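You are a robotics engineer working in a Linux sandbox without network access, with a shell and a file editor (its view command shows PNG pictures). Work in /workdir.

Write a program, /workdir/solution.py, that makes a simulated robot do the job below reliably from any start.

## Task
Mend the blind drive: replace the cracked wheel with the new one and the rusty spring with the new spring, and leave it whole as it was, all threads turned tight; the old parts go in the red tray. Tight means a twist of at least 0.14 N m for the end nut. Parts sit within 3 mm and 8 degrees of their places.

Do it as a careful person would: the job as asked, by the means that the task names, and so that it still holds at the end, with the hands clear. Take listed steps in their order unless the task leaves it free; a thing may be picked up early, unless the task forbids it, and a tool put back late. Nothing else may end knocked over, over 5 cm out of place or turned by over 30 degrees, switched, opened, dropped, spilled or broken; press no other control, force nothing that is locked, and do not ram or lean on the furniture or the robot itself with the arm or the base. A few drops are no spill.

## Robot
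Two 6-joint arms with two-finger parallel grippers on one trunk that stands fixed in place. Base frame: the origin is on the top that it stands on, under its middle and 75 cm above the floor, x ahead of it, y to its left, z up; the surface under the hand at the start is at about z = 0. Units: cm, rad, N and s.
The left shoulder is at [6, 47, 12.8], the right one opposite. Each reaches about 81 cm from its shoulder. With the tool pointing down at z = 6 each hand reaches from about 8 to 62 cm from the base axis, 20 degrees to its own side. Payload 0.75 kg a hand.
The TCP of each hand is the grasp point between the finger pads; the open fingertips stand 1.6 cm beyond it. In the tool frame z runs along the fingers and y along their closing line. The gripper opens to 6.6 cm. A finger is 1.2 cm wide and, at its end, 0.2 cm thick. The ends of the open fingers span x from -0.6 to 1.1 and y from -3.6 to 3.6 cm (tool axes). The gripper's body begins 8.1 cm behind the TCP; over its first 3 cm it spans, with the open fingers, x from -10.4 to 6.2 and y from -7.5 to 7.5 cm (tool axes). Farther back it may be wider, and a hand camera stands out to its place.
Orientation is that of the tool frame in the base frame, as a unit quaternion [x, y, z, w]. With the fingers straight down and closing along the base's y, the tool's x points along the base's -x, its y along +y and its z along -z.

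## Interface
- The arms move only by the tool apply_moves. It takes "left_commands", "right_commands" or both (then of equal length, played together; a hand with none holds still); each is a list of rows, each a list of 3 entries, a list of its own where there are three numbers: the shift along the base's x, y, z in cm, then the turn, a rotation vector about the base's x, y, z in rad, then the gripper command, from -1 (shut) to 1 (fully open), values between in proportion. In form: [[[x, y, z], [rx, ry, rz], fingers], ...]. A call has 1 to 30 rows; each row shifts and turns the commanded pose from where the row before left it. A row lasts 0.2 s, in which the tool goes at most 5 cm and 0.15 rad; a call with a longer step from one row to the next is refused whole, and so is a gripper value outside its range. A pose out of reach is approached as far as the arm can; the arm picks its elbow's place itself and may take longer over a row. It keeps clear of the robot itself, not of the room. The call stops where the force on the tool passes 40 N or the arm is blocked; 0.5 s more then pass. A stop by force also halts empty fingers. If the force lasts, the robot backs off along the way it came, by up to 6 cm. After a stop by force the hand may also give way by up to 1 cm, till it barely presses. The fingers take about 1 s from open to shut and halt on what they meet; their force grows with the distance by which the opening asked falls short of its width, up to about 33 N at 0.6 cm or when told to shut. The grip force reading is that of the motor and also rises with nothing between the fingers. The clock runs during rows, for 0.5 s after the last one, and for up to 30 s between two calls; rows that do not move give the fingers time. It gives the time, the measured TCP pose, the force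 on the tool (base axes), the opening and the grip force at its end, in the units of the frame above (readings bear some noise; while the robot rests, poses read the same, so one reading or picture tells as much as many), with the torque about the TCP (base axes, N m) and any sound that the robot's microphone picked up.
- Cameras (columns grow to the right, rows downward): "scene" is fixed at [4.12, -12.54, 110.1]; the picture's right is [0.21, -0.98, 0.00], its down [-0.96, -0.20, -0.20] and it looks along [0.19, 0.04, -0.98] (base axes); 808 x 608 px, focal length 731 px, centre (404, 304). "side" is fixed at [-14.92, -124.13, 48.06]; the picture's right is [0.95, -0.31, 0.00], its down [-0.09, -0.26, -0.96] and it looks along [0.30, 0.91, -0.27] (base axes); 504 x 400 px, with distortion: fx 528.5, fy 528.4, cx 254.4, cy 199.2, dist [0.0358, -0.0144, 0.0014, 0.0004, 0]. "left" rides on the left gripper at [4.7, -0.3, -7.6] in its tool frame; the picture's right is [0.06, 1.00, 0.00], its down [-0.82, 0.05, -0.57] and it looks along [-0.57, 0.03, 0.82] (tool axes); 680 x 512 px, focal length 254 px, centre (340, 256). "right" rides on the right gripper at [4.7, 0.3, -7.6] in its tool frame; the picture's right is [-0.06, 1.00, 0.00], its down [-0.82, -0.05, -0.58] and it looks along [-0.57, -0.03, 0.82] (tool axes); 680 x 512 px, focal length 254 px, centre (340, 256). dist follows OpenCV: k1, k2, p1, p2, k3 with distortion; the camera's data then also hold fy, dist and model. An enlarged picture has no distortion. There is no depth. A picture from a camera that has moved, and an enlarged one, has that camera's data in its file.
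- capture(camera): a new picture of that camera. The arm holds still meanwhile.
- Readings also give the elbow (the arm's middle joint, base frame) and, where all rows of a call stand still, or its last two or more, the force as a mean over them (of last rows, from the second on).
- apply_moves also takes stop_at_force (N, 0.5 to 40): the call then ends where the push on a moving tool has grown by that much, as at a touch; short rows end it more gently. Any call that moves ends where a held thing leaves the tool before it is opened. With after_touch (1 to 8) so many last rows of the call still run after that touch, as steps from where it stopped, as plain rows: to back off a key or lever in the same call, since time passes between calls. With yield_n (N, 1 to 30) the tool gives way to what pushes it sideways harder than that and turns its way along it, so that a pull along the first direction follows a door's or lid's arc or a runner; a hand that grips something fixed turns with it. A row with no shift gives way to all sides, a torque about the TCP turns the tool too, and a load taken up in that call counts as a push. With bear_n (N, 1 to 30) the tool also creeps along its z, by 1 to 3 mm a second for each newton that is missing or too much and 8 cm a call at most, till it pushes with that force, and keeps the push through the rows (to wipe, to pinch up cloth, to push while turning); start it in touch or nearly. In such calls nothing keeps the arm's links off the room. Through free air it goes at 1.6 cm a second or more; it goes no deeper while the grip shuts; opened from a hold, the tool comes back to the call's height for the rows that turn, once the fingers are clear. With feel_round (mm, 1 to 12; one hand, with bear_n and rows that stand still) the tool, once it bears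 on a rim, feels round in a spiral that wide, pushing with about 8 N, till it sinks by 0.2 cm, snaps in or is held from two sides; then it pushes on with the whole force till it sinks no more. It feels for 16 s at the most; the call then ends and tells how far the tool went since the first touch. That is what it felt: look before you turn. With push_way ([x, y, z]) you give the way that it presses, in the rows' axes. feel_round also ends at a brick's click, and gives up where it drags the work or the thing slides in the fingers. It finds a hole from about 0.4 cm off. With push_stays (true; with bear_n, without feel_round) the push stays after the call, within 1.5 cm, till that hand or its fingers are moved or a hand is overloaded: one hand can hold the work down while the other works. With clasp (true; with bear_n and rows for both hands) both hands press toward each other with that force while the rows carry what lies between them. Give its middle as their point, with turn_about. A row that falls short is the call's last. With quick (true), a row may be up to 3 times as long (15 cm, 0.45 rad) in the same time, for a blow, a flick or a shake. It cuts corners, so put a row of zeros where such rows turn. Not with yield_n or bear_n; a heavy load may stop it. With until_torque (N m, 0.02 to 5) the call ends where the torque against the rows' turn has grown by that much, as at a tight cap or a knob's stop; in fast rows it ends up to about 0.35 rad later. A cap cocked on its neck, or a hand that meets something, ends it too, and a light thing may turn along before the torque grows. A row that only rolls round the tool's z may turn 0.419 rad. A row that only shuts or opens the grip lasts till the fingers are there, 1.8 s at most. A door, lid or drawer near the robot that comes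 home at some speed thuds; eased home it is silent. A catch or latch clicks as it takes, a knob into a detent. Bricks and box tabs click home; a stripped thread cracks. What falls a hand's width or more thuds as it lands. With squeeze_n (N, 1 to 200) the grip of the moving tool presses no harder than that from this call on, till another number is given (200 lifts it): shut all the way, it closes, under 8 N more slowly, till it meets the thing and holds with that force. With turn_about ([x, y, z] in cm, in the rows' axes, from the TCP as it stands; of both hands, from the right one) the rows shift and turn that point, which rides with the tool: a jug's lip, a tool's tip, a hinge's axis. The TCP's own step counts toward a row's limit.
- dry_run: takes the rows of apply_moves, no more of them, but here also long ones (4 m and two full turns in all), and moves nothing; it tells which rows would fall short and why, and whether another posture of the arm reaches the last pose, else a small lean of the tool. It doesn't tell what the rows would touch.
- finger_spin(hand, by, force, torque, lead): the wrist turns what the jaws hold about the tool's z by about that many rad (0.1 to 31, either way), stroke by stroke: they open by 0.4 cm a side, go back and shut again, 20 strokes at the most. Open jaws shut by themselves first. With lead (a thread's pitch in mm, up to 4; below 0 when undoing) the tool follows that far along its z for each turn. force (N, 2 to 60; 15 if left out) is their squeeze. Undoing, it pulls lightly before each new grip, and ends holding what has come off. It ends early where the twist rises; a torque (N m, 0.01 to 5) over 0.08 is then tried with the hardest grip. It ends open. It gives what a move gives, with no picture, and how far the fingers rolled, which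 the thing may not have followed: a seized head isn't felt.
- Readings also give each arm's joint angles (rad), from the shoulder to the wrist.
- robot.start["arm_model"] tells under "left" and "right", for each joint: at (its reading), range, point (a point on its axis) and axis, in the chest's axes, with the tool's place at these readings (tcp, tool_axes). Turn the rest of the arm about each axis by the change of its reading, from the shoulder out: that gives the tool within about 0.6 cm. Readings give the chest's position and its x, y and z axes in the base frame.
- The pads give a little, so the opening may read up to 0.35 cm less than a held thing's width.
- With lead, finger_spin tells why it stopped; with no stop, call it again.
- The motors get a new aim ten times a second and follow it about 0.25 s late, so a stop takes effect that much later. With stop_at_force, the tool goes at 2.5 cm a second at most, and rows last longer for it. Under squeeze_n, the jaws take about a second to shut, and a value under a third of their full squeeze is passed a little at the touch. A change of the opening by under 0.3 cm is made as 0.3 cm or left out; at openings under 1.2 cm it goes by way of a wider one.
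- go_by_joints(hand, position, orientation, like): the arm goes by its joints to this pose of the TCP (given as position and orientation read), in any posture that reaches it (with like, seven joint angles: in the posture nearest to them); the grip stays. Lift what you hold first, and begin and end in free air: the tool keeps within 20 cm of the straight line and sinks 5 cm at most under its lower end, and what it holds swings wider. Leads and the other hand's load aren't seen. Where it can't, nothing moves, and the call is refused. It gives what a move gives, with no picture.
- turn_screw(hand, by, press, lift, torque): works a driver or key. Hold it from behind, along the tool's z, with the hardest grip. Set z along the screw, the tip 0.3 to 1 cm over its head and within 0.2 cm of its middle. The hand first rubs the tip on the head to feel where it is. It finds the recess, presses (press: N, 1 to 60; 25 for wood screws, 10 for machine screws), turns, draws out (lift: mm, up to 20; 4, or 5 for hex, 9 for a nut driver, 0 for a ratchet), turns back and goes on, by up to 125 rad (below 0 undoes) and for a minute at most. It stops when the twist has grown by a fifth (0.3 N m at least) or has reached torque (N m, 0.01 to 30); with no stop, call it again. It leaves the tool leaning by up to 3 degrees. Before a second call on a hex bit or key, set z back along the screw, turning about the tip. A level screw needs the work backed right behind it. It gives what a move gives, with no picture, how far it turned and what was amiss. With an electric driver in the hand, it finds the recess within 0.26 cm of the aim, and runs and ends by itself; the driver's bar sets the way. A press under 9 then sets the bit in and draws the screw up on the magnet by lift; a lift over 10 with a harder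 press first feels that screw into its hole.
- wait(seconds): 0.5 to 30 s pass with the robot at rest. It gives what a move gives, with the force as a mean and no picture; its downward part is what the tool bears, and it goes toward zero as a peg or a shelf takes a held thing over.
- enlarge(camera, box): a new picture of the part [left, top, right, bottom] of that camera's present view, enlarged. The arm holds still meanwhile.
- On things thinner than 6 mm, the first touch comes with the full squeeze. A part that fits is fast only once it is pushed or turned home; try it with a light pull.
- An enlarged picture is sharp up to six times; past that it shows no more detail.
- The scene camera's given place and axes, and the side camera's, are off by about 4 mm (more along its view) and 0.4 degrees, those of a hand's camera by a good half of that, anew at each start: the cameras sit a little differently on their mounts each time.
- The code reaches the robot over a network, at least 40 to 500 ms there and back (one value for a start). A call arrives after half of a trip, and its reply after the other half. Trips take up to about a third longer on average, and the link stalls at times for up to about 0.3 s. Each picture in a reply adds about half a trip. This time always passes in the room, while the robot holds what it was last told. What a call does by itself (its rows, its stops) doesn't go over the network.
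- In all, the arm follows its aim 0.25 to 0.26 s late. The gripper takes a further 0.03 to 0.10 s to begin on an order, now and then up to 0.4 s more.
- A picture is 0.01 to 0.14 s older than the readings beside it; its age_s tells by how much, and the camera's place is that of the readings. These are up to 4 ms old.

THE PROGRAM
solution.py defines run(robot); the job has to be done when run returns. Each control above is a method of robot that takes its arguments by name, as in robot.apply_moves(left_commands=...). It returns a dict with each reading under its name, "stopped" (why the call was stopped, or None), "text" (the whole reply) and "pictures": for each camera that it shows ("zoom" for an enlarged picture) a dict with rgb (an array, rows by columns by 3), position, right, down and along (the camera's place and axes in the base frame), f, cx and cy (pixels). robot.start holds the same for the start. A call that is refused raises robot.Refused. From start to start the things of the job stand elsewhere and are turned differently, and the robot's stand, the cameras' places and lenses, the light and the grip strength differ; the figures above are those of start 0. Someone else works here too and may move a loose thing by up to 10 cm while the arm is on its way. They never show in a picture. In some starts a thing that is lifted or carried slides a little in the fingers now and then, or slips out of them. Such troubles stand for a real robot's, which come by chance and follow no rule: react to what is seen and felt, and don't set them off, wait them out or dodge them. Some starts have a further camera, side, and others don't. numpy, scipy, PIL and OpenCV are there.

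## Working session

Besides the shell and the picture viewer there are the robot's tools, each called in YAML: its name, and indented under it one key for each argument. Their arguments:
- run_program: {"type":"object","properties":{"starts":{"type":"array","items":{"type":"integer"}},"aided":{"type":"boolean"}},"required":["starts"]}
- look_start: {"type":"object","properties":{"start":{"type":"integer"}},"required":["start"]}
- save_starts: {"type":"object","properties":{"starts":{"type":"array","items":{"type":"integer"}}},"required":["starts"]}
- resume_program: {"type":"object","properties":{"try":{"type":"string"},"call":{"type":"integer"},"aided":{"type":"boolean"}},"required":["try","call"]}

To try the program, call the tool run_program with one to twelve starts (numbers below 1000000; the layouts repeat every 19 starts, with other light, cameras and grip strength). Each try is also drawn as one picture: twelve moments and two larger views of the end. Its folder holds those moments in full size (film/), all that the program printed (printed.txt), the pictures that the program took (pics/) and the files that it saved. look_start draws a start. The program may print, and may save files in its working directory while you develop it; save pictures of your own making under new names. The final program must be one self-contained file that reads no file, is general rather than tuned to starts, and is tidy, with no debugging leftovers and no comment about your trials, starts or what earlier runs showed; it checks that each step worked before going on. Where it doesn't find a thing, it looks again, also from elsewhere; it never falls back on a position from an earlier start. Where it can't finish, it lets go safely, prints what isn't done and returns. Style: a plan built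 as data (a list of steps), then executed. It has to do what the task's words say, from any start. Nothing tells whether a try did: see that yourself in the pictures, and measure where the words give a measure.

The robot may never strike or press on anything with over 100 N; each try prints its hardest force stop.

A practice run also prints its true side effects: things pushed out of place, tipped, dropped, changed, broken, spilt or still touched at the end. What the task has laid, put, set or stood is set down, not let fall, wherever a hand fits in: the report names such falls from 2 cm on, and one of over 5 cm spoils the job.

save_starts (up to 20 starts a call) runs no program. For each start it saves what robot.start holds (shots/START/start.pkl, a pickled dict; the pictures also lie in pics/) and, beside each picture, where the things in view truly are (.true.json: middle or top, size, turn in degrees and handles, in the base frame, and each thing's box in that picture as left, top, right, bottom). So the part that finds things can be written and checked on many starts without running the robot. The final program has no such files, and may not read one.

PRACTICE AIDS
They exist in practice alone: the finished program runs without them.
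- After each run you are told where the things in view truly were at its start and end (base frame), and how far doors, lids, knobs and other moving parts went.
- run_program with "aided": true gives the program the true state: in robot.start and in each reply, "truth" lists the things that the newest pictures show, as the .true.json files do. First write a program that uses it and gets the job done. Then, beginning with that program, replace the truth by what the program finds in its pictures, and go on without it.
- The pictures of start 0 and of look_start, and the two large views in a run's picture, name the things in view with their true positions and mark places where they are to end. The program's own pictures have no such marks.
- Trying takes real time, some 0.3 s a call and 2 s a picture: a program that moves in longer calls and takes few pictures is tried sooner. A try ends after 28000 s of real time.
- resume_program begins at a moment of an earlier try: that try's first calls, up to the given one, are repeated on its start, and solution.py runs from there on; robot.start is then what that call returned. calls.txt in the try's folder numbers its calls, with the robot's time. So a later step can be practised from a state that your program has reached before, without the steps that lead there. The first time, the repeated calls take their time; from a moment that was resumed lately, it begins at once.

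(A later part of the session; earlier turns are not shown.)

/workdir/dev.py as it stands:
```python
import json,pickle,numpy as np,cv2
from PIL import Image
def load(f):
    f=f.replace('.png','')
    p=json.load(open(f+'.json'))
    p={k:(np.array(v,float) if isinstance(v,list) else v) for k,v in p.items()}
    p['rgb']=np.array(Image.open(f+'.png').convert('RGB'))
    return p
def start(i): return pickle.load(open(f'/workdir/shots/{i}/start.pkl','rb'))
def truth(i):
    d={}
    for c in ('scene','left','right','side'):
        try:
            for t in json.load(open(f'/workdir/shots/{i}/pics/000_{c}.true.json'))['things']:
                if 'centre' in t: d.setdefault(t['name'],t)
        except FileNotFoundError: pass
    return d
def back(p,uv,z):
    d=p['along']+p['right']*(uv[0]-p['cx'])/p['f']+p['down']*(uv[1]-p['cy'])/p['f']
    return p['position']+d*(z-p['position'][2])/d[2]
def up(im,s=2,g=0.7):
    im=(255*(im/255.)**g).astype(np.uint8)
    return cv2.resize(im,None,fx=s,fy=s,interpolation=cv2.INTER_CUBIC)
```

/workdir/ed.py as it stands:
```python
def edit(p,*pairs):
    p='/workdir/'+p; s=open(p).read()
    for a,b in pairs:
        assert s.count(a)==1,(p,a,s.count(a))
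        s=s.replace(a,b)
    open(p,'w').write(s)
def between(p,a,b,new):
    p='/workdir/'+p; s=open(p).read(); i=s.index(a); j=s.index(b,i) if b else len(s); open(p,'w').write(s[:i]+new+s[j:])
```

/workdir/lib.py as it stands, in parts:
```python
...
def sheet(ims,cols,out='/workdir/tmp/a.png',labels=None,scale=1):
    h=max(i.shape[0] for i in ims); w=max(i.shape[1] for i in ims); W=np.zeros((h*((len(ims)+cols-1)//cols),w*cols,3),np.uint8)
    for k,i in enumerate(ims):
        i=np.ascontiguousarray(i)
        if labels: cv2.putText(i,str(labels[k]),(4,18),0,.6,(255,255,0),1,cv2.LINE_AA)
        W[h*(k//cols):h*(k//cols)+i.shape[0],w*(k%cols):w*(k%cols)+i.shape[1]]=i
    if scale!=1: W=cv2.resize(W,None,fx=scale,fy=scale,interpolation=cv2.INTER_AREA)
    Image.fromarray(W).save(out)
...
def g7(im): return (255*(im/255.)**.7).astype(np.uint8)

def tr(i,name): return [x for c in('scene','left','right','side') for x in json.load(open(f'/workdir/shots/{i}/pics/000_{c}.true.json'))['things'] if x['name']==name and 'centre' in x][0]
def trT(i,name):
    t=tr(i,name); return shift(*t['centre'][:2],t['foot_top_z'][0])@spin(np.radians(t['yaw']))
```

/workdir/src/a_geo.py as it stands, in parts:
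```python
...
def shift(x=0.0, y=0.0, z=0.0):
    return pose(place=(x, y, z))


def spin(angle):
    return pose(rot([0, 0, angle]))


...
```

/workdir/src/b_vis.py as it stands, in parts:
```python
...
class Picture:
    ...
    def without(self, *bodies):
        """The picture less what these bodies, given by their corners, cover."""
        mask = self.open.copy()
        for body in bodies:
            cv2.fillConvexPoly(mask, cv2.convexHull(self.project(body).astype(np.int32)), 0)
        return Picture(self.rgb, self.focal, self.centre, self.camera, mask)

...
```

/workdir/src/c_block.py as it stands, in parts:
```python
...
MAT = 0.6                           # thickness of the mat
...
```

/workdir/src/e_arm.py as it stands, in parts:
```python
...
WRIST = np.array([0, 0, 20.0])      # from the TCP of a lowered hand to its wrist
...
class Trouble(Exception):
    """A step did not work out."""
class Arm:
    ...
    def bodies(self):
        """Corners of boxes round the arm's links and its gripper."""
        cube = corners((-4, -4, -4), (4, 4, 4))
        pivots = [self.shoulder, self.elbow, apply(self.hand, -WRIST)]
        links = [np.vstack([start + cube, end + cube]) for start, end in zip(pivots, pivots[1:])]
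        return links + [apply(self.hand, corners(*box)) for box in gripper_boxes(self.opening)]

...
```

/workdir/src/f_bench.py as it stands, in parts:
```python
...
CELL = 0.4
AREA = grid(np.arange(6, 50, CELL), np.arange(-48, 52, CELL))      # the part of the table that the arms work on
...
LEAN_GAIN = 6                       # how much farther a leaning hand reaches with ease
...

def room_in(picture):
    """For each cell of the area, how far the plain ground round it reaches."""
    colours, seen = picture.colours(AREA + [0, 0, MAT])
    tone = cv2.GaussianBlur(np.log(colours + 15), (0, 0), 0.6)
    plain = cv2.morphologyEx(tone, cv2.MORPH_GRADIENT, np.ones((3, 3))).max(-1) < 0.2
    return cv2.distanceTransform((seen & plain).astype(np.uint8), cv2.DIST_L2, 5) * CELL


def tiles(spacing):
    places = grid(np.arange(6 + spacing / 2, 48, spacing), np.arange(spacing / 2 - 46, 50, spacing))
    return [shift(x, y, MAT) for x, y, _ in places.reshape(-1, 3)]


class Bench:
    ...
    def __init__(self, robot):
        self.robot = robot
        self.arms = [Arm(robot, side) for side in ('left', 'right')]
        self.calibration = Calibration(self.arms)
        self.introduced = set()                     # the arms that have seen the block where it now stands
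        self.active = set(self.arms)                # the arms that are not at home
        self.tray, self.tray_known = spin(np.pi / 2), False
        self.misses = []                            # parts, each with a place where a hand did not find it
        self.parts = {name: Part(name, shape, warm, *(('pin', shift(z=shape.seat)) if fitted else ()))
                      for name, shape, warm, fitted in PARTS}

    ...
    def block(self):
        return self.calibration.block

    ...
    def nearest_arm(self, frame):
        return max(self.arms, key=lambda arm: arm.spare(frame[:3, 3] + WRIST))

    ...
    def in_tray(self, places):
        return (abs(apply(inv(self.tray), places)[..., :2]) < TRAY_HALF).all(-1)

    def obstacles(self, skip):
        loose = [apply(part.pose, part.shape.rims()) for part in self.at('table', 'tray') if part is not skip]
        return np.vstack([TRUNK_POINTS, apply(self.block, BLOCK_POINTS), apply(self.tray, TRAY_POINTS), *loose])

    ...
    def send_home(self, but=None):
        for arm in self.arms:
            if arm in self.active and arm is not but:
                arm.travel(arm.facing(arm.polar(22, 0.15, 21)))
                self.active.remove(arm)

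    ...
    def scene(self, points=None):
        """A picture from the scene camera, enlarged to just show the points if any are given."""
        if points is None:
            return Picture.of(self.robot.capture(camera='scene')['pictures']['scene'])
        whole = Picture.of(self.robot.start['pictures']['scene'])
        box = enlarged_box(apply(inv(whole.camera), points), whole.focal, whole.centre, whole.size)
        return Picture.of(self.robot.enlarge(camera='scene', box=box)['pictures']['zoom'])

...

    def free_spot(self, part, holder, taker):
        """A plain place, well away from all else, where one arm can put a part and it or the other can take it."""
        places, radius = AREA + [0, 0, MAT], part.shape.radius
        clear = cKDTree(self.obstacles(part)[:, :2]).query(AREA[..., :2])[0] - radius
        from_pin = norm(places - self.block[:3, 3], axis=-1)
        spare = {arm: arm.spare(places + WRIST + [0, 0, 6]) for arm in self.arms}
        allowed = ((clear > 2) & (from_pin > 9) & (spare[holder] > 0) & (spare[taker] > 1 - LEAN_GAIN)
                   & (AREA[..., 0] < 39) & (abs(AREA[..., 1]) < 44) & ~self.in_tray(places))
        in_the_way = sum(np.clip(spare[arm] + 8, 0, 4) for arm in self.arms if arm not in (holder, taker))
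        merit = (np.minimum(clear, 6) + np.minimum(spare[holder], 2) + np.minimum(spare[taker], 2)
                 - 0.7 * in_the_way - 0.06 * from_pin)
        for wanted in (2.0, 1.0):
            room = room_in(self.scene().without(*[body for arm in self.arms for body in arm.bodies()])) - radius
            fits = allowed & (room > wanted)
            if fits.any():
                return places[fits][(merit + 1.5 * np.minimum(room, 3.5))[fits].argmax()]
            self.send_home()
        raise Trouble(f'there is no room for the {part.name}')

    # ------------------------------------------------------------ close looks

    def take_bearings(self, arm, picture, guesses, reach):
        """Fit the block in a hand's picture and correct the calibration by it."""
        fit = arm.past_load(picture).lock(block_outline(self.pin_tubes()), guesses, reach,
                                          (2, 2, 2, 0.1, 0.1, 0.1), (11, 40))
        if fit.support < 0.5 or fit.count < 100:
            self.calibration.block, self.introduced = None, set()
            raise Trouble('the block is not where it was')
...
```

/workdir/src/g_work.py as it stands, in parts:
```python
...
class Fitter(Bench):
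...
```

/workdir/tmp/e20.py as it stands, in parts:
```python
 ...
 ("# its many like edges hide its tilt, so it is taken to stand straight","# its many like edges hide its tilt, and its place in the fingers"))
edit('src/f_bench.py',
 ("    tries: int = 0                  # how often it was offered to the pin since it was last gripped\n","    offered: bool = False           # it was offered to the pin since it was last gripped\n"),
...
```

```bash
cd /workdir && cat devkit.py ex8.py build.py ed.py lib.py show.py; cat tmp/spots.py; ls; ls runs 2>/dev/null | tail -30
```

```text
import pickle,os,time
np.set_printoptions(suppress=True,linewidth=200,precision=2)
class Recorder:
    def __init__(s,robot,first=0):
        s.robot,s.start,s.Refused,s.n,s.log,s.t=robot,robot.start,robot.Refused,first,[],0
    def __getattr__(s,name):
        if name.startswith('__') or name=='robot': raise AttributeError(name)
        def call(**k):
            r=getattr(s.robot,name)(**k); s.n+=1; s.t=r.get('time_s',s.t); s.last=r if 'stopped' in r and 'left_opening' in r else getattr(s,'last',None)
            s.log.append((s.n,name,k,{a:b for a,b in r.items() if a!='pictures'}))
            with open('log.pkl','ab') as f: pickle.dump(s.log[-1],f)
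            if r.get('stopped'): print('   STOP',s.n,r['stopped'])
            return r
        return call
    def __reduce__(s): return (dict,())
DEV=dict(views=0,robot=None,quiet=False)
def say(*a):
    r=DEV['robot']; print('[%d %.0fs]'%(r.n,r.t),*a,flush=True)
def trace(*a):
    with open('trace.txt','a') as f: print('[%d]'%DEV['robot'].n,*a,file=f)
def keep(tag,pic,**more):
    DEV['views']+=1
    pickle.dump(dict(tag=tag,jpg=cv2.imencode('.png',pic.rgb)[1],focal=pic.focal,centre=pic.centre,camera=pic.camera,open=cv2.imencode('.png',pic.open)[1],call=DEV['robot'].n,**more),open('v%03d.pkl'%DEV['views'],'wb'))
class _P(pickle.Pickler):
    def reducer_override(s,o):
        if isinstance(o,type) and globals().get(o.__name__) is o and o.__module__ not in('builtins','numpy') and not o.__module__.startswith(('scipy','itertools')): return (eval,('CLASSES[%r]'%o.__name__,))
        if isinstance(o,Shape): return (eval,('CLASSES[%r]'%[k for k in('WHEEL','SPRING','ADAPTER','COLLAR','NUT') if globals()[k] is o][0],))
        return NotImplemented
def save(fitter):
    _P(open('s%d.pkl'%fitter.robot.n,'wb')).dump(dict(F=fitter,scene=fitter.robot.start['pictures']['scene']))
def restore(path,robot=None):
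    import builtins; builtins.CLASSES=globals(); S=pickle.load(open(path,'rb'))
    if robot is None: return S
    F=S['F']; F.robot=DEV['robot']=Recorder(robot,int(path.split('/s')[-1][:-4])); F.robot.start=dict(robot.start,pictures=dict(scene=S['scene']))
    for a in F.arms: a.robot=F.robot
    return F
MM=np.array([10,10,10,57.3,57.3,57.3])
def hook(cls,name):
    def deco(f):
        old=getattr(cls,name); setattr(cls,name,lambda s,*a,**k:f(old,s,*a,**k)); return f
    return deco
@hook(Arm,'move')
def _(old,a,*g,**k):
    try: old(a,*g,**k)
    finally: trace(a.side[0],'move',g[-1][:3,3],'' if k.get('free',True) else 'touch','miss',(gap(a.hand,g[-1])*MM).round(1),'F',np.array(a.robot.last[a.side+'_wrist_force']).round(),'open',a.opening)
@hook(Arm,'roll')
def _(old,a,angle,*g,**k):
    h=a.hand; r=old(a,angle,*g,**k); trace(a.side[0],'roll %.2f'%angle,'to %.3f'%a.joints[5],'went',(gap(a.hand,h)*10)[:3].round(1),'twist %.3f'%a.twist,'F',np.array(a.robot.last[a.side+'_wrist_force']).round(),'open',a.opening,r); return r
@hook(Arm,'set_fingers')
def _(old,a,*g,**k):
    old(a,*g,**k); trace(a.side[0],'fingers',g,a.opening)
@hook(Picture,'lock')
def _(old,p,outline,guesses,*a):
    f=old(p,outline,guesses,*a)
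    if DEV['robot'] is not None and outline is not finger_outline:
        import sys; who=sys._getframe(2); part=who.f_locals.get('part'); tag=(part.name+' '+who.f_back.f_code.co_name) if part else 'block'
        g=min(guesses,key=lambda g:norm(step_between(g,f.pose)*[1,1,1,9,9,9]))
        trace('   see',tag,'%.2f %d'%(f.support,f.count),'at',f.pose[:3,3],'tilt',np.degrees(f.pose[:2,2]).round(1),'off',(gap(f.pose@shift(z=0 if part else 10),g@shift(z=0 if part else 10))*MM).round(1))
        keep(tag,p,pose=f.pose,guesses=guesses,edges=outline(p.eye(f.pose)),support=f.support)
    return f
@hook(Picture,'fit')
def _(old,p,outline,guess,*a):
    f=old(p,outline,guess,*a)
    if outline is guard_outline and DEV['robot'] is not None:
        trace('   see guard %.2f %d'%(f.support,f.count),(gap(f.pose,guess)*MM).round(1)); keep('guard',p,pose=f.pose,edges=outline(None),support=f.support)
    return f
@hook(Fitter,'advance')
def _(old,F,part,goal):
    save(F); trace('=====',part.name,part.place,'->',goal); say(part.name,part.place,'->',goal); old(F,part,goal)
@hook(Bench,'note_tray')
def _(old,F,p):
    r=old(F,p); trace('   tray',r,F.tray[:3,3],np.degrees(rotvec(F.tray[:3,:3])[2]).round()); keep('tray',p,pose=F.tray,edges=np.c_[TRAY_POINTS,np.tile([1,0,0],(len(TRAY_POINTS),1))],support=r); return r
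@hook(Bench,'free_spot')
def _(old,F,*a):
    r=old(F,*a); trace('   spot',r); return r
@hook(Bench,'__init__')
def _(old,F,robot):
    DEV['robot']=None; old(F,Recorder(robot)); DEV['robot']=F.robot
def things(x):
    if isinstance(x,dict):
        if 'name' in x and 'centre' in x: yield x
        else:
            for v in x.values(): yield from things(v)
    elif isinstance(x,(list,tuple)):
        for v in x: yield from things(v)
def run(robot):
    F=restore('/workdir/runs/016_start28/s187.pkl',robot); robot=F.robot; a=F.arms[0]; w=F.parts['cracked wheel']
    def truth(tag):
        r=robot.capture(camera=a.side); T={t['name']:t for t in things(r.get('truth'))}
        say(tag,[(n[:7],T[n]['centre'][2],T[n]['yaw'],T[n]['tilt']) for n in('chain guard','cracked wheel') if n in T],robot.last['left_wrist_force'])
    F.look_down_pin(a,w,0.0)
    for k,mode in enumerate(['slow','twist','spin','soft','fast','quicktwist']*5):
        try:
            r0={'twist':-.7,'spin':-2,'quicktwist':-.7}.get(mode,0)
            a.roll(r0-a.joints[5])
            F.grip(a,w,F.over_pin(a,2.8+WHEEL.hold,r0),(2.2,1,.3,0) if k==0 else (.3,0),6 if mode=='soft' else 20)
            F.take_up(a,w,F.block@shift(z=2.8))
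            if mode in('slow','soft'): a.move(F.on_axis(a,4.4),pace=.04,free=False)
            if mode=='fast': a.move(F.on_axis(a,4.4),pace=1,free=False)
            if mode=='twist': a.roll(1.4,2.0,.05)
            if mode=='spin': a.roll(4,2.0,.14)
            if mode=='quicktwist': a.roll(1.4,2.0,.3)
            truth(mode)
            a.touch_down(F.on_axis(a,2.9),.3); F.release(a,'pin',shift(z=2.8))
            if k%6==5: F.see_block(a)
        except Exception as e: say('error',repr(e)); a.set_fingers(4.1); a.load=None
import sys,glob
fs=sys.argv[1:] or sorted(glob.glob('/workdir/src/[a-y]_*.py'))
src='\n\n'.join(open(f).read().rstrip('\n')+'\n' for f in fs)
open('/workdir/solution.py','w').write(src)
compile(src,'solution.py','exec')
def edit(p,*pairs):
    p='/workdir/'+p; s=open(p).read()
    for a,b in pairs:
        assert s.count(a)==1,(p,a,s.count(a))
        s=s.replace(a,b)
    open(p,'w').write(s)
def between(p,a,b,new):
    p='/workdir/'+p; s=open(p).read(); i=s.index(a); j=s.index(b,i) if b else len(s); open(p,'w').write(s[:i]+new+s[j:])
import glob,pickle,json,sys
for _f in sorted(glob.glob('/workdir/src/[a-y]_*.py')): exec(compile(open(_f).read(),_f,'exec'),globals())
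from dev import start,truth,load,up
from PIL import Image
np.set_printoptions(suppress=True,linewidth=200,precision=3)
def draw(pic,outline,T,sc=1,g=0.7,col=(0,255,0),im=None):
    if im is None:
        im=(255*(pic.rgb/255.)**g).astype(np.uint8); im[...,2]=np.where(pic.open>0,im[...,2],np.minimum(im[...,2].astype(int)+50,255)); im=cv2.resize(im,None,fx=sc,fy=sc,interpolation=cv2.INTER_CUBIC)
    if outline is None: return im
    _,px,n=pic.trace(outline,T)
    if len(px)==0: return im
    o,s=pic.edges_across(px,n,2); ok=((abs(o)<1)&(s>1.5)).any(1)
    for u,k in zip(px,ok): cv2.circle(im,tuple(np.round(((u+.5)*sc-.5)*8).astype(int)),8,col if k else (255,0,0),-1,cv2.LINE_AA,3)
    return im
def sheet(ims,cols,out='/workdir/tmp/a.png',labels=None,scale=1):
    h=max(i.shape[0] for i in ims); w=max(i.shape[1] for i in ims); W=np.zeros((h*((len(ims)+cols-1)//cols),w*cols,3),np.uint8)
    for k,i in enumerate(ims):
        i=np.ascontiguousarray(i)
        if labels: cv2.putText(i,str(labels[k]),(4,18),0,.6,(255,255,0),1,cv2.LINE_AA)
        W[h*(k//cols):h*(k//cols)+i.shape[0],w*(k%cols):w*(k%cols)+i.shape[1]]=i
    if scale!=1: W=cv2.resize(W,None,fx=scale,fy=scale,interpolation=cv2.INTER_AREA)
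    Image.fromarray(W).save(out)
def views(run):
    out=[]
    for f in sorted(glob.glob((run if run[0]=='/' else f'/workdir/runs/{run}')+'/v*.pkl')):
        d=pickle.load(open(f,'rb')); d['file']=f[-7:-4]
        if 'jpg' in d: d['rgb']=cv2.imdecode(d['jpg'],1); d['pic']=Picture(d['rgb'],d['focal'],d['centre'],d['camera'],cv2.imdecode(d['open'],0))
        else: d['pic']=Picture(d['rgb'],d['focal'],d['centre'],d['camera']).without(*[apply(d['camera'],b) for b in d['blind']])
        out.append(d)
    return out
def g7(im): return (255*(im/255.)**.7).astype(np.uint8)

def tr(i,name): return [x for c in('scene','left','right','side') for x in json.load(open(f'/workdir/shots/{i}/pics/000_{c}.true.json'))['things'] if x['name']==name and 'centre' in x][0]
def trT(i,name):
    t=tr(i,name); return shift(*t['centre'][:2],t['foot_top_z'][0])@spin(np.radians(t['yaw']))
# show.py run filter [cols scale] : views with their fitted outlines
import sys,re; from lib import *
V=[v for v in views(sys.argv[1]) if re.search(sys.argv[2],v['file']+' '+v['tag'])]
ims=[draw(v['pic'],lambda e:v['edges'],v['pose']) for v in V]
sheet(ims,int(sys.argv[3]) if len(sys.argv)>3 else 4,labels=['%s %s %.2f'%(v['file'],v['tag'],v['support']) for v in V],scale=float(sys.argv[4]) if len(sys.argv)>4 else .7); print(len(V))
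import sys; sys.path.insert(0,'/workdir')
from lib import *
for i in range(19):
    s=start(i)
    class R:
        start=s
        def capture(self,camera): return s
    F=Fitter(R()); F.calibration.block=shift(*tr(i,'blind bracket block')['centre'][:2],MAT)@spin(np.radians(tr(i,'blind bracket block')['yaw'])); F.send_home=lambda:None
    try: F.tray=trT(i,'red tray')
    except: F.tray=shift(18,-28,.6)@spin(-1.57)
    a=F.nearest_arm(F.block); out=[]
    for n in('end nut','brass collar','tube adapter','cracked wheel'):
        p=F.parts[n]
        try: sp=F.free_spot(p,a,[b for b in F.arms if b is not a][0] if n[0]=='c' else a); p.place,p.pose='table',shift(*sp); out.append((sp[:2].round().tolist(),[float(b.spare(sp+WRIST+[0,0,6]).round()) for b in F.arms]))
        except Trouble: out.append(None)
    print(i,a.side,F.block[:2,3],*out)
arm.py
blk.py
build.py
dev.py
devkit.py
ed.py
ex1.py
ex2.py
ex3.py
ex4.py
ex5.py
ex6.py
ex7.py
ex8.py
fake.py
fake0.py
kin.py
lib.py
mont.py
old
pics
runs
shots
show.py
solution.py
src
start0
tmp
vis.py
002_start0
003_start0
004_start0
005_start0
006_start0
007_start0
008_start0
009_start0
010_start0
011_start1
011_start4
012_start4
013_start19
013_start22
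014_start2
014_start22
015_start20
015_start26
015_start38
015_start47
016_start24
016_start28
016_start29
016_start41
016_start45
016_start57
017_start28
```

```bash
cd /workdir && cat > tmp/allscenes.py <<'E'
import sys; sys.path.insert(0,'/workdir')
from lib import *
ims=[g7(start(i)['pictures']['scene']['rgb'])[60:520,40:790] for i in range(12)]
sheet(ims,3,labels=list(range(12)),scale=.75)
E
python3 tmp/allscenes.py; cat tmp/lag.py; cat fake.py | head -120
```

```text
import re,glob,numpy as np
for f in sorted(glob.glob('/workdir/runs/016*/trace.txt')):
    run=[];tag='';pz=None
    def out():
        if len(run)>1: print(f.split('/')[-2][9:],tag[:22].ljust(22),'max free lag %.1f F %.0f |'%(max([x[0] for x in run[:-2]] or [0]),max([x[1] for x in run[:-2]] or [0])),' '.join('%.1f/%.0f'%x for x in run[-4:]))
    for l in open(f):
        m=re.search(r'move \[(.*?)\] (touch)? *miss \[(.*?)\] F \[(.*?)\]',l)
        if m:
            z=float(m[1].split()[2])
            if m[2] and pz is not None and z<pz and 'tight' not in tag and 'pin ->' not in tag: run.append((float(m[3].split()[2]),float(m[4].split()[2])))
            else: out(); run=[]
            pz=z
        elif '=====' in l: out(); run=[]; tag=' '.join(l.split()[3:])
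# offline stand-in: fake.py start [event ...]; events: move:NAME:call:dx:dy  slip:NAME:z  slide:NAME
import sys,os,shutil,types,time; sys.path.insert(0,'/workdir')
from lib import *
rng=np.random.default_rng(int(os.environ.get('SEED',0)))
def ring(r,z,d=0,n=40):
    t=np.arange(n)*2*np.pi/n; R=r+d*np.cos(10*t); return np.c_[R*np.cos(t),R*np.sin(t),z+0*t]
def rect(x0,x1,y0,y1,z): return np.array([(x0,y0,z),(x1,y0,z),(x1,y1,z),(x0,y1,z)],float)
def loft(lo,hi,ilo=None,ihi=None):
    F=[[hi]+([ihi] if ihi is not None else []),[lo]+([ilo] if ilo is not None else [])]
    for a,b in((lo,hi),(ilo,ihi)):
        if a is not None: F+=[[np.array([a[k-1],a[k],b[k],b[k-1]])] for k in range(len(a))]
    return F
def tube(r,l,h,b=0): return loft(ring(r,l),ring(r,h),*((ring(b,l),ring(b,h)) if b else ()))
def box(x0,x1,y0,y1,l,h): return loft(rect(x0,x1,y0,y1,l),rect(x0,x1,y0,y1,h))
MESH={WHEEL:tube(2.397,.05,1,.633)+tube(1.347,1,2.6,.633),SPRING:tube(.88,.26,1.6,.68),ADAPTER:loft(ring(1.809,0),ring(1.768,3.5),ring(1.45,0),ring(.647,3.5)),
 COLLAR:tube(1.298,.03,.85,.626),NUT:loft(ring(1.408,.085,.08,80),ring(1.313,1.415,.075,80),ring(.429,.085),ring(.429,1.4))}
COL={'cracked wheel':(150,145,105),'new wheel':(170,185,200),'rusty spring':(80,50,40),'new spring':(130,150,160),'tube adapter':(105,120,128),'brass collar':(130,120,55),'end nut':(50,58,62)}
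BLOCK=[(box(-6.94,6.94,-4.94,4.94,0.06,2.13),(40,52,72)),(box(-3.587,3.587,-3.594,4.125,2.45,2.46)+box(-3.587,3.587,4.125,4.389,2.2,4.458)+box(-5.776,5.776,-.795,.795,2.42,2.428),(110,125,140)),
 (tube(2.844,2.5,3.914,2.5),(170,185,195)),(tube(.6,2.5,8.4)+tube(.42,8.4,10.17)+tube(.304,10.17,10.28),(140,155,170))]
TRAY=loft(rect(-6.5,6.5,-5,5,0),rect(-6.5,6.5,-5,5,2.2),rect(-6.1,6.1,-4.6,4.6,0),rect(-6.1,6.1,-4.6,4.6,2.2))+box(-6.1,6.1,-4.6,4.6,0,.4)
def render(cam,f,c,size,things):
    W,H=size; im=np.full((H,W,3),(130,148,166),np.float32); Z=np.full((H,W),1e9,np.float32); V=inv(cam); L=V[:3,:3]@unit(np.array([.3,.2,1.]))
    for T,faces,col in things:
        M=V@T
        for face in faces:
            P=[apply(M,p) for p in face]
            if P[0][:,2].min()<1:
                if len(P)>1 or P[0][:,2].max()<1: continue
                Q=[]
                for a,b in zip(np.roll(P[0],1,0),P[0]):
                    if (a[2]<1)!=(b[2]<1): Q.append(a+(b-a)*(1-a[2])/(b[2]-a[2]))
                    if b[2]>=1: Q.append(b)
                P=[np.array(Q)]
            px=[c+f*p[:,:2]/p[:,2:] for p in P]; lo=np.maximum(np.floor(px[0].min(0)),0).astype(int); hi=np.minimum(np.ceil(px[0].max(0))+1,size).astype(int)
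            if (hi<=lo).any(): continue
            k=len(P[0]); n=unit(np.cross(P[0][k//3]-P[0][0],P[0][2*k//3]-P[0][0])); m=np.zeros((hi[1]-lo[1],hi[0]-lo[0]),np.uint8)
            cv2.fillPoly(m,[np.round((p-lo)*16).astype(np.int32) for p in px],1,8,4)
            d=(n@P[0][0])/(n[0]*(np.arange(lo[0],hi[0])-c[0])[None]/f+n[1]*(np.arange(lo[1],hi[1])-c[1])[:,None]/f+n[2]+1e-9)
            z=Z[lo[1]:hi[1],lo[0]:hi[0]]; ok=(m>0)&(d<z)&(d>0); z[ok]=d[ok]; im[lo[1]:hi[1],lo[0]:hi[0]][ok]=np.array(col)*(.5+.5*abs(n@L))
    return im
class Fake:
    class Refused(Exception): pass
    def __init__(s,i,events):
        s.start=start(i); s.n=0; s.t=0; s.pics=0; s.events=[e.split(':') for e in events]; s.A={h:Arm(s,h) for h in('left','right')}
        s.K={h:a.chain for h,a in s.A.items()}; s.q={h:a.joints for h,a in s.A.items()}; s.cmd={h:s.K[h].tool for h in s.K}; s.g={h:6.6 for h in s.K}; s.held={h:None for h in s.K}
        s.off={h:rng.normal(size=6)*np.radians([.6,.6,.6,2.5,2.5,2]) for h in s.K}; s.twist=0
        s.T={'block':trT(i,'blind bracket block'),'tray':trT(i,'red tray')}; s.shape={n:sh for n,sh,_,_ in PARTS}
        try: s.mat=trT(i,'green work board')
        except IndexError: s.mat=shift(28.2,-.7)@spin(np.radians(-93))
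        for n,sh,_,on in PARTS:
            if on: s.T[n]=s.T['block']@shift(z=sh.seat)
            else: s.T[n]=shift(*tr(i,n)['centre'][:2],0); s.T[n][2,3]=s.support(n,s.T[n])
        if tr(i,'new wheel')['tilt']>5: s.T['new wheel']=s.T['new wheel']@pose(rot([0,-.24,0]))
        s.turned=0.
    def hand(s,h): return s.K[h].place(s.q[h]+s.off[h])
    def support(s,n,T):
        b=(inv(s.T['block'])@T)[:3,3]; r=norm(b[:2])
        if r<.3: return MAT+s.shape[n].seat+(NUT.run if n=='end nut' else 0)
        if r<1.5 and b[2]>9: return MAT+PIN_TOP
        if (abs((inv(s.T['tray'])@T)[:2,3])<(6,4.5)).all(): return 1.
        return MAT*(abs((inv(s.mat)@T)[:2,3])<(35,15)).all()
    def engaged(s): return s.turned<NUT.run/PITCH*2*np.pi
    def step(s,h):
        K=s.K[h]; a=K.solve(s.cmd[h],s.q[h]); assert abs(a[5])<3.054 and a[2]>.1 and a[0]<1.34,(a,s.cmd[h]); old=s.q[h]
        a=K.solve(s.cmd[h]@pose(rot(rng.normal(size=3)*.002)),a)-np.array([0,-18,-8,0,-2,0])*1e-3; b=np.array([6.5,11,8,2,2,6])*1e-3
        s.q[h]=np.clip(old,a-b,a+b); s.twist=0
        if s.held[h]:
            n,G=s.held[h]; T=s.hand(h)@G; want=max(s.support(n,T),T[2,3]); d=(s.q[h]-old)[5]
            on=norm((T-s.T['block'])[:2,3])<.5
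            if n=='end nut' and on and (s.engaged() or d<-.02 and T[2,3]<MAT+NUT.seat+NUT.run+.1):
                if s.turned+d<-.5: d=-.5-s.turned; s.q[h][5]=old[5]+d; s.twist=.4+min((old[5]+d-a[5])*15,.3)
                s.turned=min(s.turned+d,NUT.run/PITCH*2*np.pi+.01); s.twist=s.twist or -np.sign(d)*(.07+max(-s.turned,0)*.66); want=MAT+NUT.seat+s.turned*PITCH/2/np.pi
            if abs(want-T[2,3])>1e-6: s.q[h]=K.solve(shift(z=want-T[2,3])@K.place(s.q[h]),s.q[h])
            s.T[n]=s.hand(h)@G
            if n=='end nut' and s.engaged(): s.T[n]=shift(*s.T['block'][:2,3],want)@upright(pose(s.T[n][:3,:3]))
            for e in s.events:
                if e[0]=='slip' and e[1]==n and s.T[n][2,3]>float(e[2]) and (len(e)<4 or not on):
                    s.events.remove(e); s.drop(h,1.5*(not on)); s.g[h]=0; print('** slip',n,s.T[n][:3,3]); return 'a held thing left the tool'
                if e[0]=='slide' and e[1]==n and s.T[n][2,3]>12: s.events.remove(e); s.held[h]=(n,shift(.1,0,.3)@pose(rot([0,.15,0]))@G); print('** slide',n)
        H=s.hand(h); assert H[2,3]>1.3,H
        P=np.vstack([apply(s.T['block'],BLOCK_POINTS),apply(s.T['tray'],TRAY_POINTS),TRUNK_POINTS]); p=apply(inv(H),P)
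        if norm((H-s.T['block'])[:2,3])>1 and min(norm(p-np.clip(p,*bx),axis=1).min() for bx in gripper_boxes(s.g[h]))<1e-6: print('!! touch',h,s.n,H[:3,3])
        if norm(s.hand('left')[:3,3]-s.hand('right')[:3,3])<20: print('!! hands close',s.n)
    def drop(s,h,scatter=0):
        n,G=s.held[h]; s.held[h]=None; T=upright(s.T[n]); T[:2,3]+=rng.normal(size=2)*scatter
        if not(n=='end nut' and s.engaged()):
            z=s.support(n,T)
            if T[2,3]-z>.5: print('!! fall',n,round(T[2,3]-z,1))
            T[2,3]=z
        if norm((T-s.T['block'])[:2,3])<.3: T[:2,3]=s.T['block'][:2,3]
        s.T[n]=T
    def fingers(s,h,o):
        if s.held[h]:
            if o>s.g[h]: s.drop(h); s.g[h]=o
            return
        s.g[h]=o
        for n,sh in s.shape.items():
            G=inv(s.hand(h))@s.T[n]
            if o<sh.width and abs(G[0,3])<.6 and abs(G[1,3])<.8 and abs(G[2,3]-sh.hold)<.4:
                if abs(G[:2,3]).max()>.25: print('!! off-centre grip',n,G[:3,3])
                G[1,3]=0; s.held[h]=(n,G); s.g[h]=sh.width
    def reply(s,stopped=None):
        s.n+=1; r=dict(stopped=stopped,text='',time_s=s.t)
        for e in list(s.events):
            if e[0]=='move' and s.n>=int(e[2]):
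                s.events.remove(e); M=shift(float(e[3]),float(e[4])); print('** moved',e)
                for n in s.shape:
                    if n!=e[1] and e[1] in('block','tray') and norm((s.T[n]-s.T[e[1]])[:2,3])<5 and s.T[n][2,3]<11 and not any(x and x[0]==n for x in s.held.values()): s.T[n]=M@s.T[n]
                s.T[e[1]]=M@s.T[e[1]]
        for h in s.K:
            T=s.K[h].place(s.q[h]); q=s.q[h]
            r.update({h+'_position':T[:3,3],h+'_orientation':Rotation.from_matrix(T[:3,:3]).as_quat(),h+'_joint angles':np.insert(q*s.K[h].signs,2,0),h+'_opening':s.g[h],h+'_wrist_torque':(-T[:3,2]*s.twist).tolist(),h+'_wrist_force':[0,0,0],h+'_gripper_force':0,h+'_elbow':s.elbow(h)})
        return r
    def elbow(s,h):
        K=s.K[h]; F=np.eye(4)
        for k in(0,1): R=rot(K.axes[k]*(s.q[h]-K.rest)[k]); F=F@pose(R,K.points[k]-R@K.points[k])
        return apply(F,K.points[2])
    def apply_moves(s,left_commands=None,right_commands=None,**k):
        assert set(k)<={'squeeze_n','until_torque'}
        for h,rows in(('left',left_commands),('right',right_commands)):
```

View /workdir/tmp/a.png

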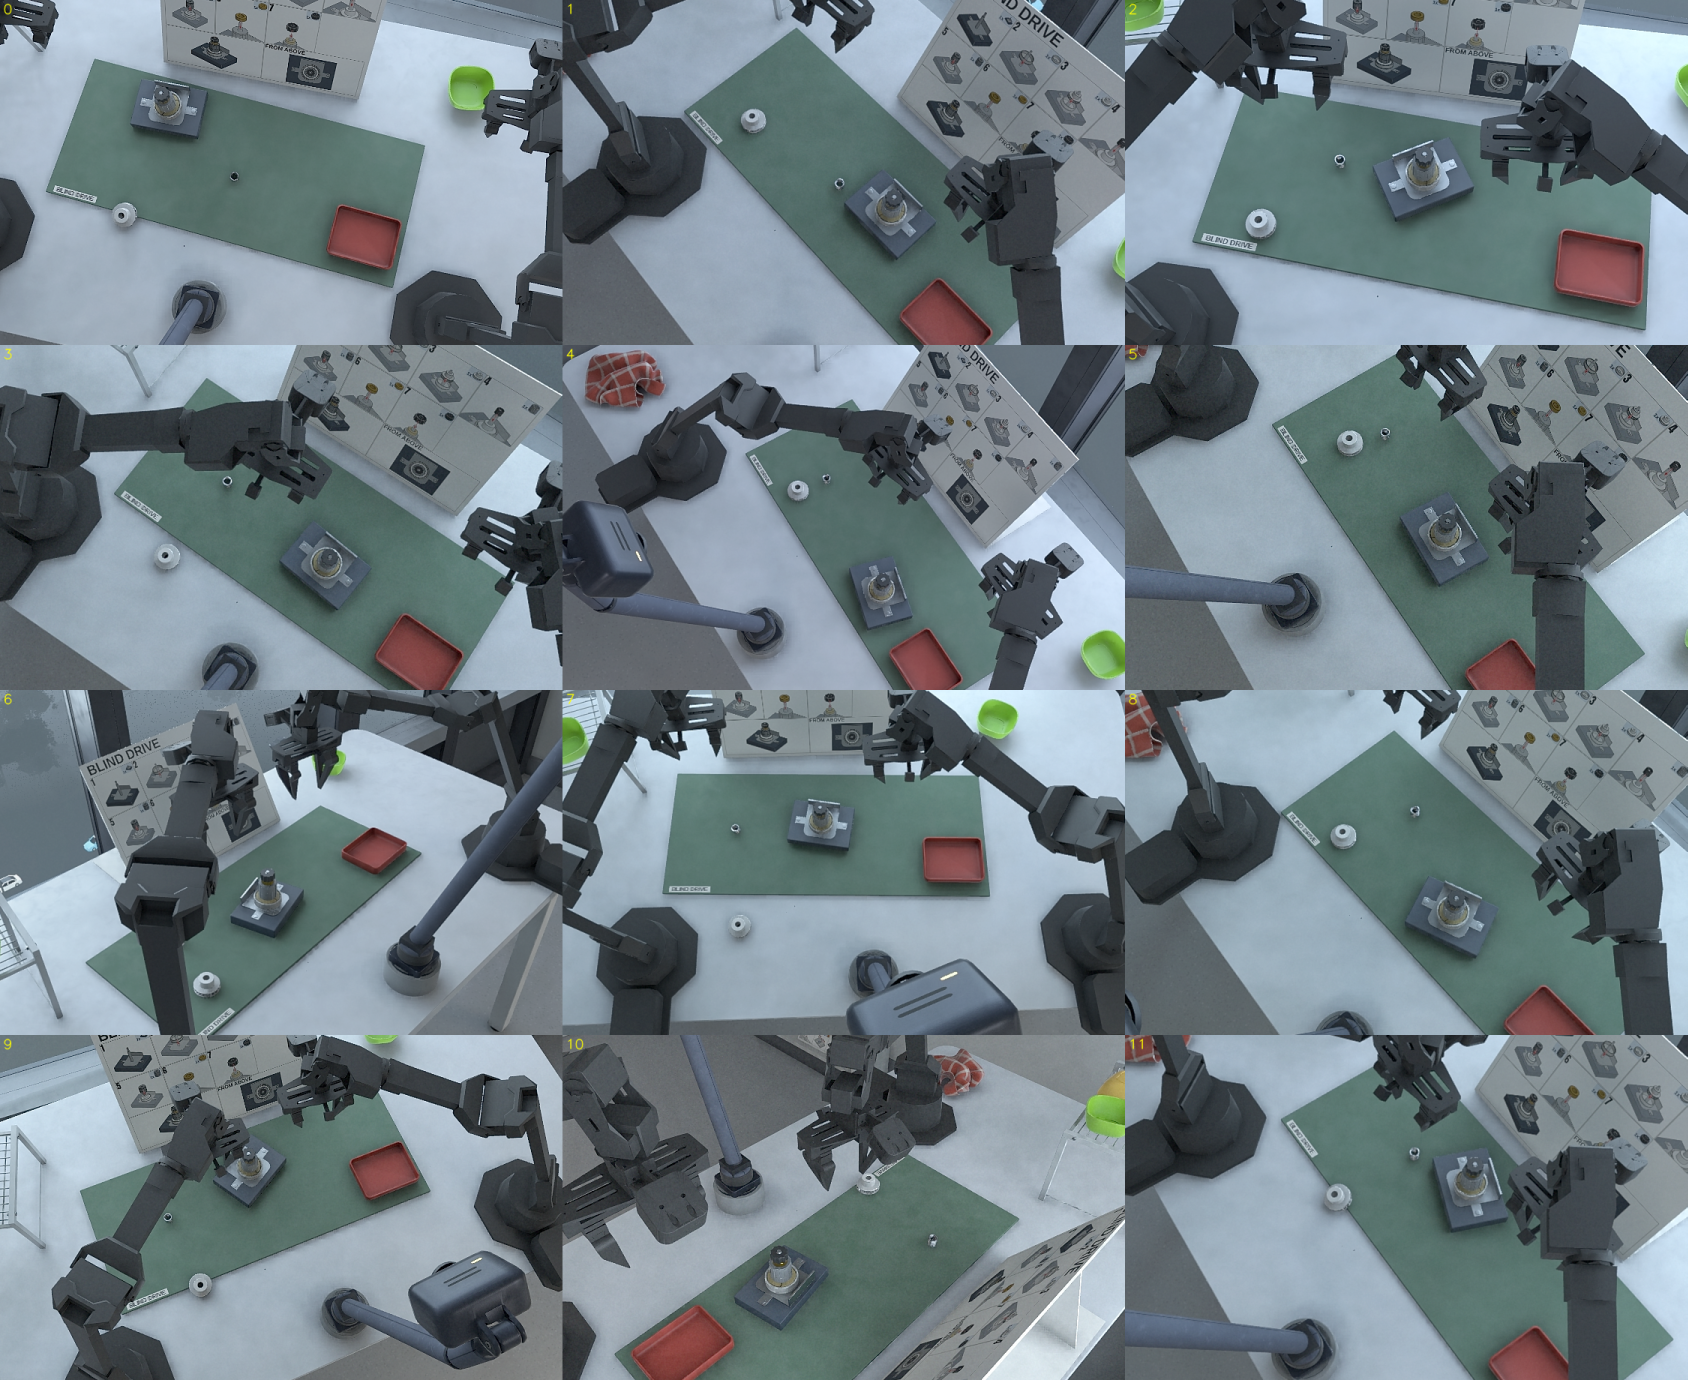

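```bash
cd /workdir && cp -r src old/src_016 && python3 - <<'E'
from ed import *
between('src/f_bench.py','def room_in(picture):','def tiles(','''def room_in(picture):
    """For each cell of the area, how far the plain ground reaches round it, and how far the green mat."""
    colours, seen = picture.colours(AREA + [0, 0, MAT])
    tone = cv2.GaussianBlur(np.log(colours + 15), (0, 0), 0.6)
    plain = cv2.morphologyEx(tone, cv2.MORPH_GRADIENT, np.ones((3, 3))).max(-1) < 0.2
    green = tone @ [-1, 2, -1] > 0.2
    return [cv2.distanceTransform(cells.astype(np.uint8), cv2.DIST_L2, 5) * CELL
            for cells in (seen & plain, green)]


''')
between('src/f_bench.py','    def free_spot(','    # ------------------------------------------------------------ close looks','''    def free_spot(self, part, holder, taker):
        """A plain place, well away from all else, where one arm can put a part and it or the other can take it."""
        places, radius = AREA + [0, 0, MAT], part.shape.radius
        clear = cKDTree(self.obstacles(part)[:, :2]).query(AREA[..., :2])[0] - radius
        from_pin = norm(places - self.block[:3, 3], axis=-1)
        spare = {arm: arm.spare(places + WRIST + [0, 0, 6]) for arm in self.arms}
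        allowed = ((clear > 2) & (from_pin > 9) & (spare[holder] > 0) & (spare[taker] > 1 - LEAN_GAIN)
                   & (AREA[..., 0] < 38) & (abs(AREA[..., 1]) < 38) & ~self.in_tray(places))
        for spot in self.bad_spots:
            allowed &= norm(places - spot, axis=-1) > 4
        in_the_way = sum(np.clip(spare[arm] + 8, 0, 4) for arm in self.arms if arm not in (holder, taker))
        merit = (np.minimum(clear, 5) + np.minimum(spare[holder], 2) + np.minimum(spare[taker], 2)
                 - 0.7 * in_the_way - 0.1 * from_pin)
        for wanted in (2.0, 1.0):
            room, mat = room_in(self.scene().without(*[body for arm in self.arms for body in arm.bodies()]))
            fits = allowed & (room > radius + wanted)
            if fits.any():
                return places[fits][(merit + np.minimum(room, 5) + 0.8 * np.minimum(mat, 6))[fits].argmax()]
            self.send_home()
        raise Trouble(f'there is no room for the {part.name}')

''')
edit('src/f_bench.py',('''        self.misses = []                            # parts, each with a place where a hand did not find it
''','''        self.misses = []                            # parts, each with a place where a hand did not find it
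        self.bad_spots = []                         # places where a part could not be set down
'''))
E
cat > tmp/spots.py <<'E'
import sys; sys.path.insert(0,'/workdir')
from lib import *
ims=[]
for i in range(19):
    s=start(i)
    class R:
        start=s
        def capture(self,camera): return s
    F=Fitter(R()); F.calibration.block=shift(*tr(i,'blind bracket block')['centre'][:2],MAT)@spin(np.radians(tr(i,'blind bracket block')['yaw'])); F.send_home=lambda:None
    try: F.tray=trT(i,'red tray')
    except: F.tray=shift(18,-28,.6)@spin(-1.57)
    a=F.nearest_arm(F.block); out=[]
    P=F.scene(); col,seen=P.colours(AREA+[0,0,MAT]); im=np.ascontiguousarray(cv2.resize(g7(col),None,fx=2,fy=2))
    g=cv2.GaussianBlur(np.log(col+15),(0,0),.6)@[-1,2,-1]
    cnt,_=cv2.findContours(cv2.resize((g>.2).astype(np.uint8),None,fx=2,fy=2),cv2.RETR_LIST,cv2.CHAIN_APPROX_NONE); cv2.drawContours(im,cnt,-1,(0,255,255),1)
    for k,n in enumerate(('end nut','brass collar','tube adapter','cracked wheel')):
        p=F.parts[n]
        try: sp=F.free_spot(p,a,[b for b in F.arms if b is not a][0] if n[0]=='c' else a); p.place,p.pose='table',shift(*sp); out.append((sp[:2].round().tolist(),[float(b.spare(sp+WRIST+[0,0,6]).round()) for b in F.arms])); cv2.circle(im,(int((sp[1]+48)/CELL*2),int((sp[0]-6)/CELL*2)),int(p.shape.radius/CELL*2),(255,255*(k<3),0),2)
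        except Trouble: out.append(None)
    print(i,a.side,F.block[:2,3],*out,np.percentile(g[g>.2],[5,50,95]),np.percentile(g[g<.2],[5,50,95])); ims.append(im[::-1,::-1])
sheet(ims,3,labels=list(range(19)))
E
python3 tmp/spots.py
```

```text
0 left [37.3 15.5] ([24.0, 16.0], [9.0, -8.0]) ([25.0, 24.0], [11.0, -16.0]) ([33.0, 30.0], [13.0, -24.0]) ([33.0, 1.0], [4.0, 2.0]) [0.289 0.347 0.372] [-0.431  0.005  0.059]
1 left [33.2  9.1] ([36.0, 23.0], [18.0, -19.0]) ([24.0, 22.0], [10.0, -14.0]) ([30.0, 28.0], [12.0, -22.0]) ([22.0, 4.0], [4.0, 2.0]) [0.269 0.337 0.366] [-0.106 -0.006  0.048]
2 left [35.8 11.5] ([29.0, 23.0], [15.0, -17.0]) ([33.0, 30.0], [13.0, -25.0]) ([37.0, 37.0], [14.0, -33.0]) ([26.0, 4.0], [8.0, 2.0]) [0.273 0.348 0.371] [-0.436  0.     0.057]
3 right [25.2 -4. ] ([36.0, -11.0], [-8.0, 10.0]) ([31.0, -18.0], [-12.0, 17.0]) ([32.0, -26.0], [-20.0, 15.0]) ([37.0, -1.0], [-0.0, 2.0]) [0.277 0.374 0.407] [-0.05   0.031  0.082]
4 right [25.7 -6.5] ([36.0, -11.0], [-8.0, 10.0]) ([36.0, -19.0], [-15.0, 16.0]) ([38.0, -4.0], [-3.0, 4.0]) ([23.0, 8.0], [6.0, 0.0]) [0.25  0.322 0.349] [-0.08  -0.023  0.044]
5 right [27.6 -4. ] ([24.0, -17.0], [-10.0, 9.0]) ([19.0, -17.0], [-8.0, 4.0]) ([21.0, 8.0], [4.0, 0.0]) None [0.292 0.381 0.417] [-0.021  0.042  0.098]
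6 left [31.1  6.7] ([24.0, 18.0], [10.0, -11.0]) ([24.0, -5.0], [2.0, 6.0]) ([20.0, 25.0], [7.0, -16.0]) ([22.0, 1.0], [3.0, 2.0]) [0.281 0.364 0.389] [-0.521  0.019  0.076]
7 left [34.   9.8] ([38.0, 23.0], [17.0, -19.0]) ([24.0, 20.0], [10.0, -12.0]) ([27.0, 28.0], [10.0, -20.0]) ([27.0, -4.0], [2.0, 9.0]) [0.308 0.384 0.407] [-0.386  0.036  0.083]
8 left [28.1  5.5] ([38.0, 14.0], [11.0, -11.0]) ([23.0, 18.0], [9.0, -10.0]) ([32.0, 20.0], [19.0, -15.0]) ([23.0, -7.0], [0.0, 6.0]) [0.302 0.398 0.424] [-0.388  0.055  0.107]
9 left [37.2  5.3] ([29.0, 17.0], [15.0, -11.0]) ([25.0, 24.0], [12.0, -16.0]) ([27.0, -0.0], [5.0, 6.0]) ([23.0, 6.0], [6.0, 2.0]) [0.278 0.371 0.402] [-0.036  0.028  0.084]
10 right [24.2 -8.8] ([36.0, -11.0], [-8.0, 10.0]) ([34.0, -20.0], [-15.0, 18.0]) ([35.0, -28.0], [-23.0, 16.0]) ([35.0, -0.0], [2.0, 2.0]) [0.294 0.365 0.408] [-0.654  0.016  0.073]
11 left [38.2  8.9] ([28.0, 14.0], [13.0, -8.0]) ([28.0, 22.0], [15.0, -16.0]) ([31.0, 30.0], [11.0, -24.0]) ([29.0, -3.0], [2.0, 7.0]) [0.27  0.367 0.397] [-0.021  0.028  0.082]
12 right [30.2 -4.4] ([38.0, -14.0], [-11.0, 11.0]) ([35.0, -21.0], [-17.0, 18.0]) ([22.0, 4.0], [4.0, 2.0]) ([19.0, -2.0], [0.0, 1.0]) [0.278 0.368 0.395] [-0.124  0.026  0.07 ]
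13 left [28.4  2.1] ([26.0, 15.0], [10.0, -8.0]) ([38.0, 13.0], [11.0, -10.0]) ([30.0, 22.0], [16.0, -16.0]) ([19.0, 12.0], [3.0, -4.0]) [0.304 0.375 0.4  ] [-0.417  0.032  0.083]
14 left [29.3  0.4] ([27.0, 15.0], [12.0, -8.0]) ([22.0, 22.0], [9.0, -13.0]) ([20.0, 10.0], [3.0, -2.0]) ([21.0, -8.0], [0.0, 4.0]) [0.292 0.381 0.409] [-0.284  0.04   0.09 ]
15 left [32.7  4.4] ([23.0, 16.0], [8.0, -8.0]) ([17.0, 18.0], [3.0, -9.0]) ([21.0, 2.0], [2.0, 2.0]) ([22.0, -7.0], [1.0, 4.0]) [0.263 0.345 0.376] [-0.031  0.007  0.062]
16 left [37.  15.9] ([25.0, 16.0], [10.0, -8.0]) ([29.0, 31.0], [9.0, -24.0]) ([25.0, 7.0], [8.0, -0.0]) ([26.0, -2.0], [4.0, 7.0]) [0.271 0.347 0.375] [-0.021  0.007  0.056]
17 left [26.6  8.3] ([37.0, 19.0], [15.0, -16.0]) ([28.0, 30.0], [9.0, -23.0]) ([38.0, 10.0], [8.0, -8.0]) ([26.0, -6.0], [1.0, 8.0]) [0.267 0.365 0.401] [-0.064  0.028  0.091]
18 left [28.3  4.1] ([25.0, 17.0], [11.0, -10.0]) ([37.0, 16.0], [13.0, -13.0]) ([32.0, 22.0], [17.0, -17.0]) ([22.0, -8.0], [0.0, 5.0]) [0.288 0.375 0.405] [-0.464  0.03   0.09 ]
```

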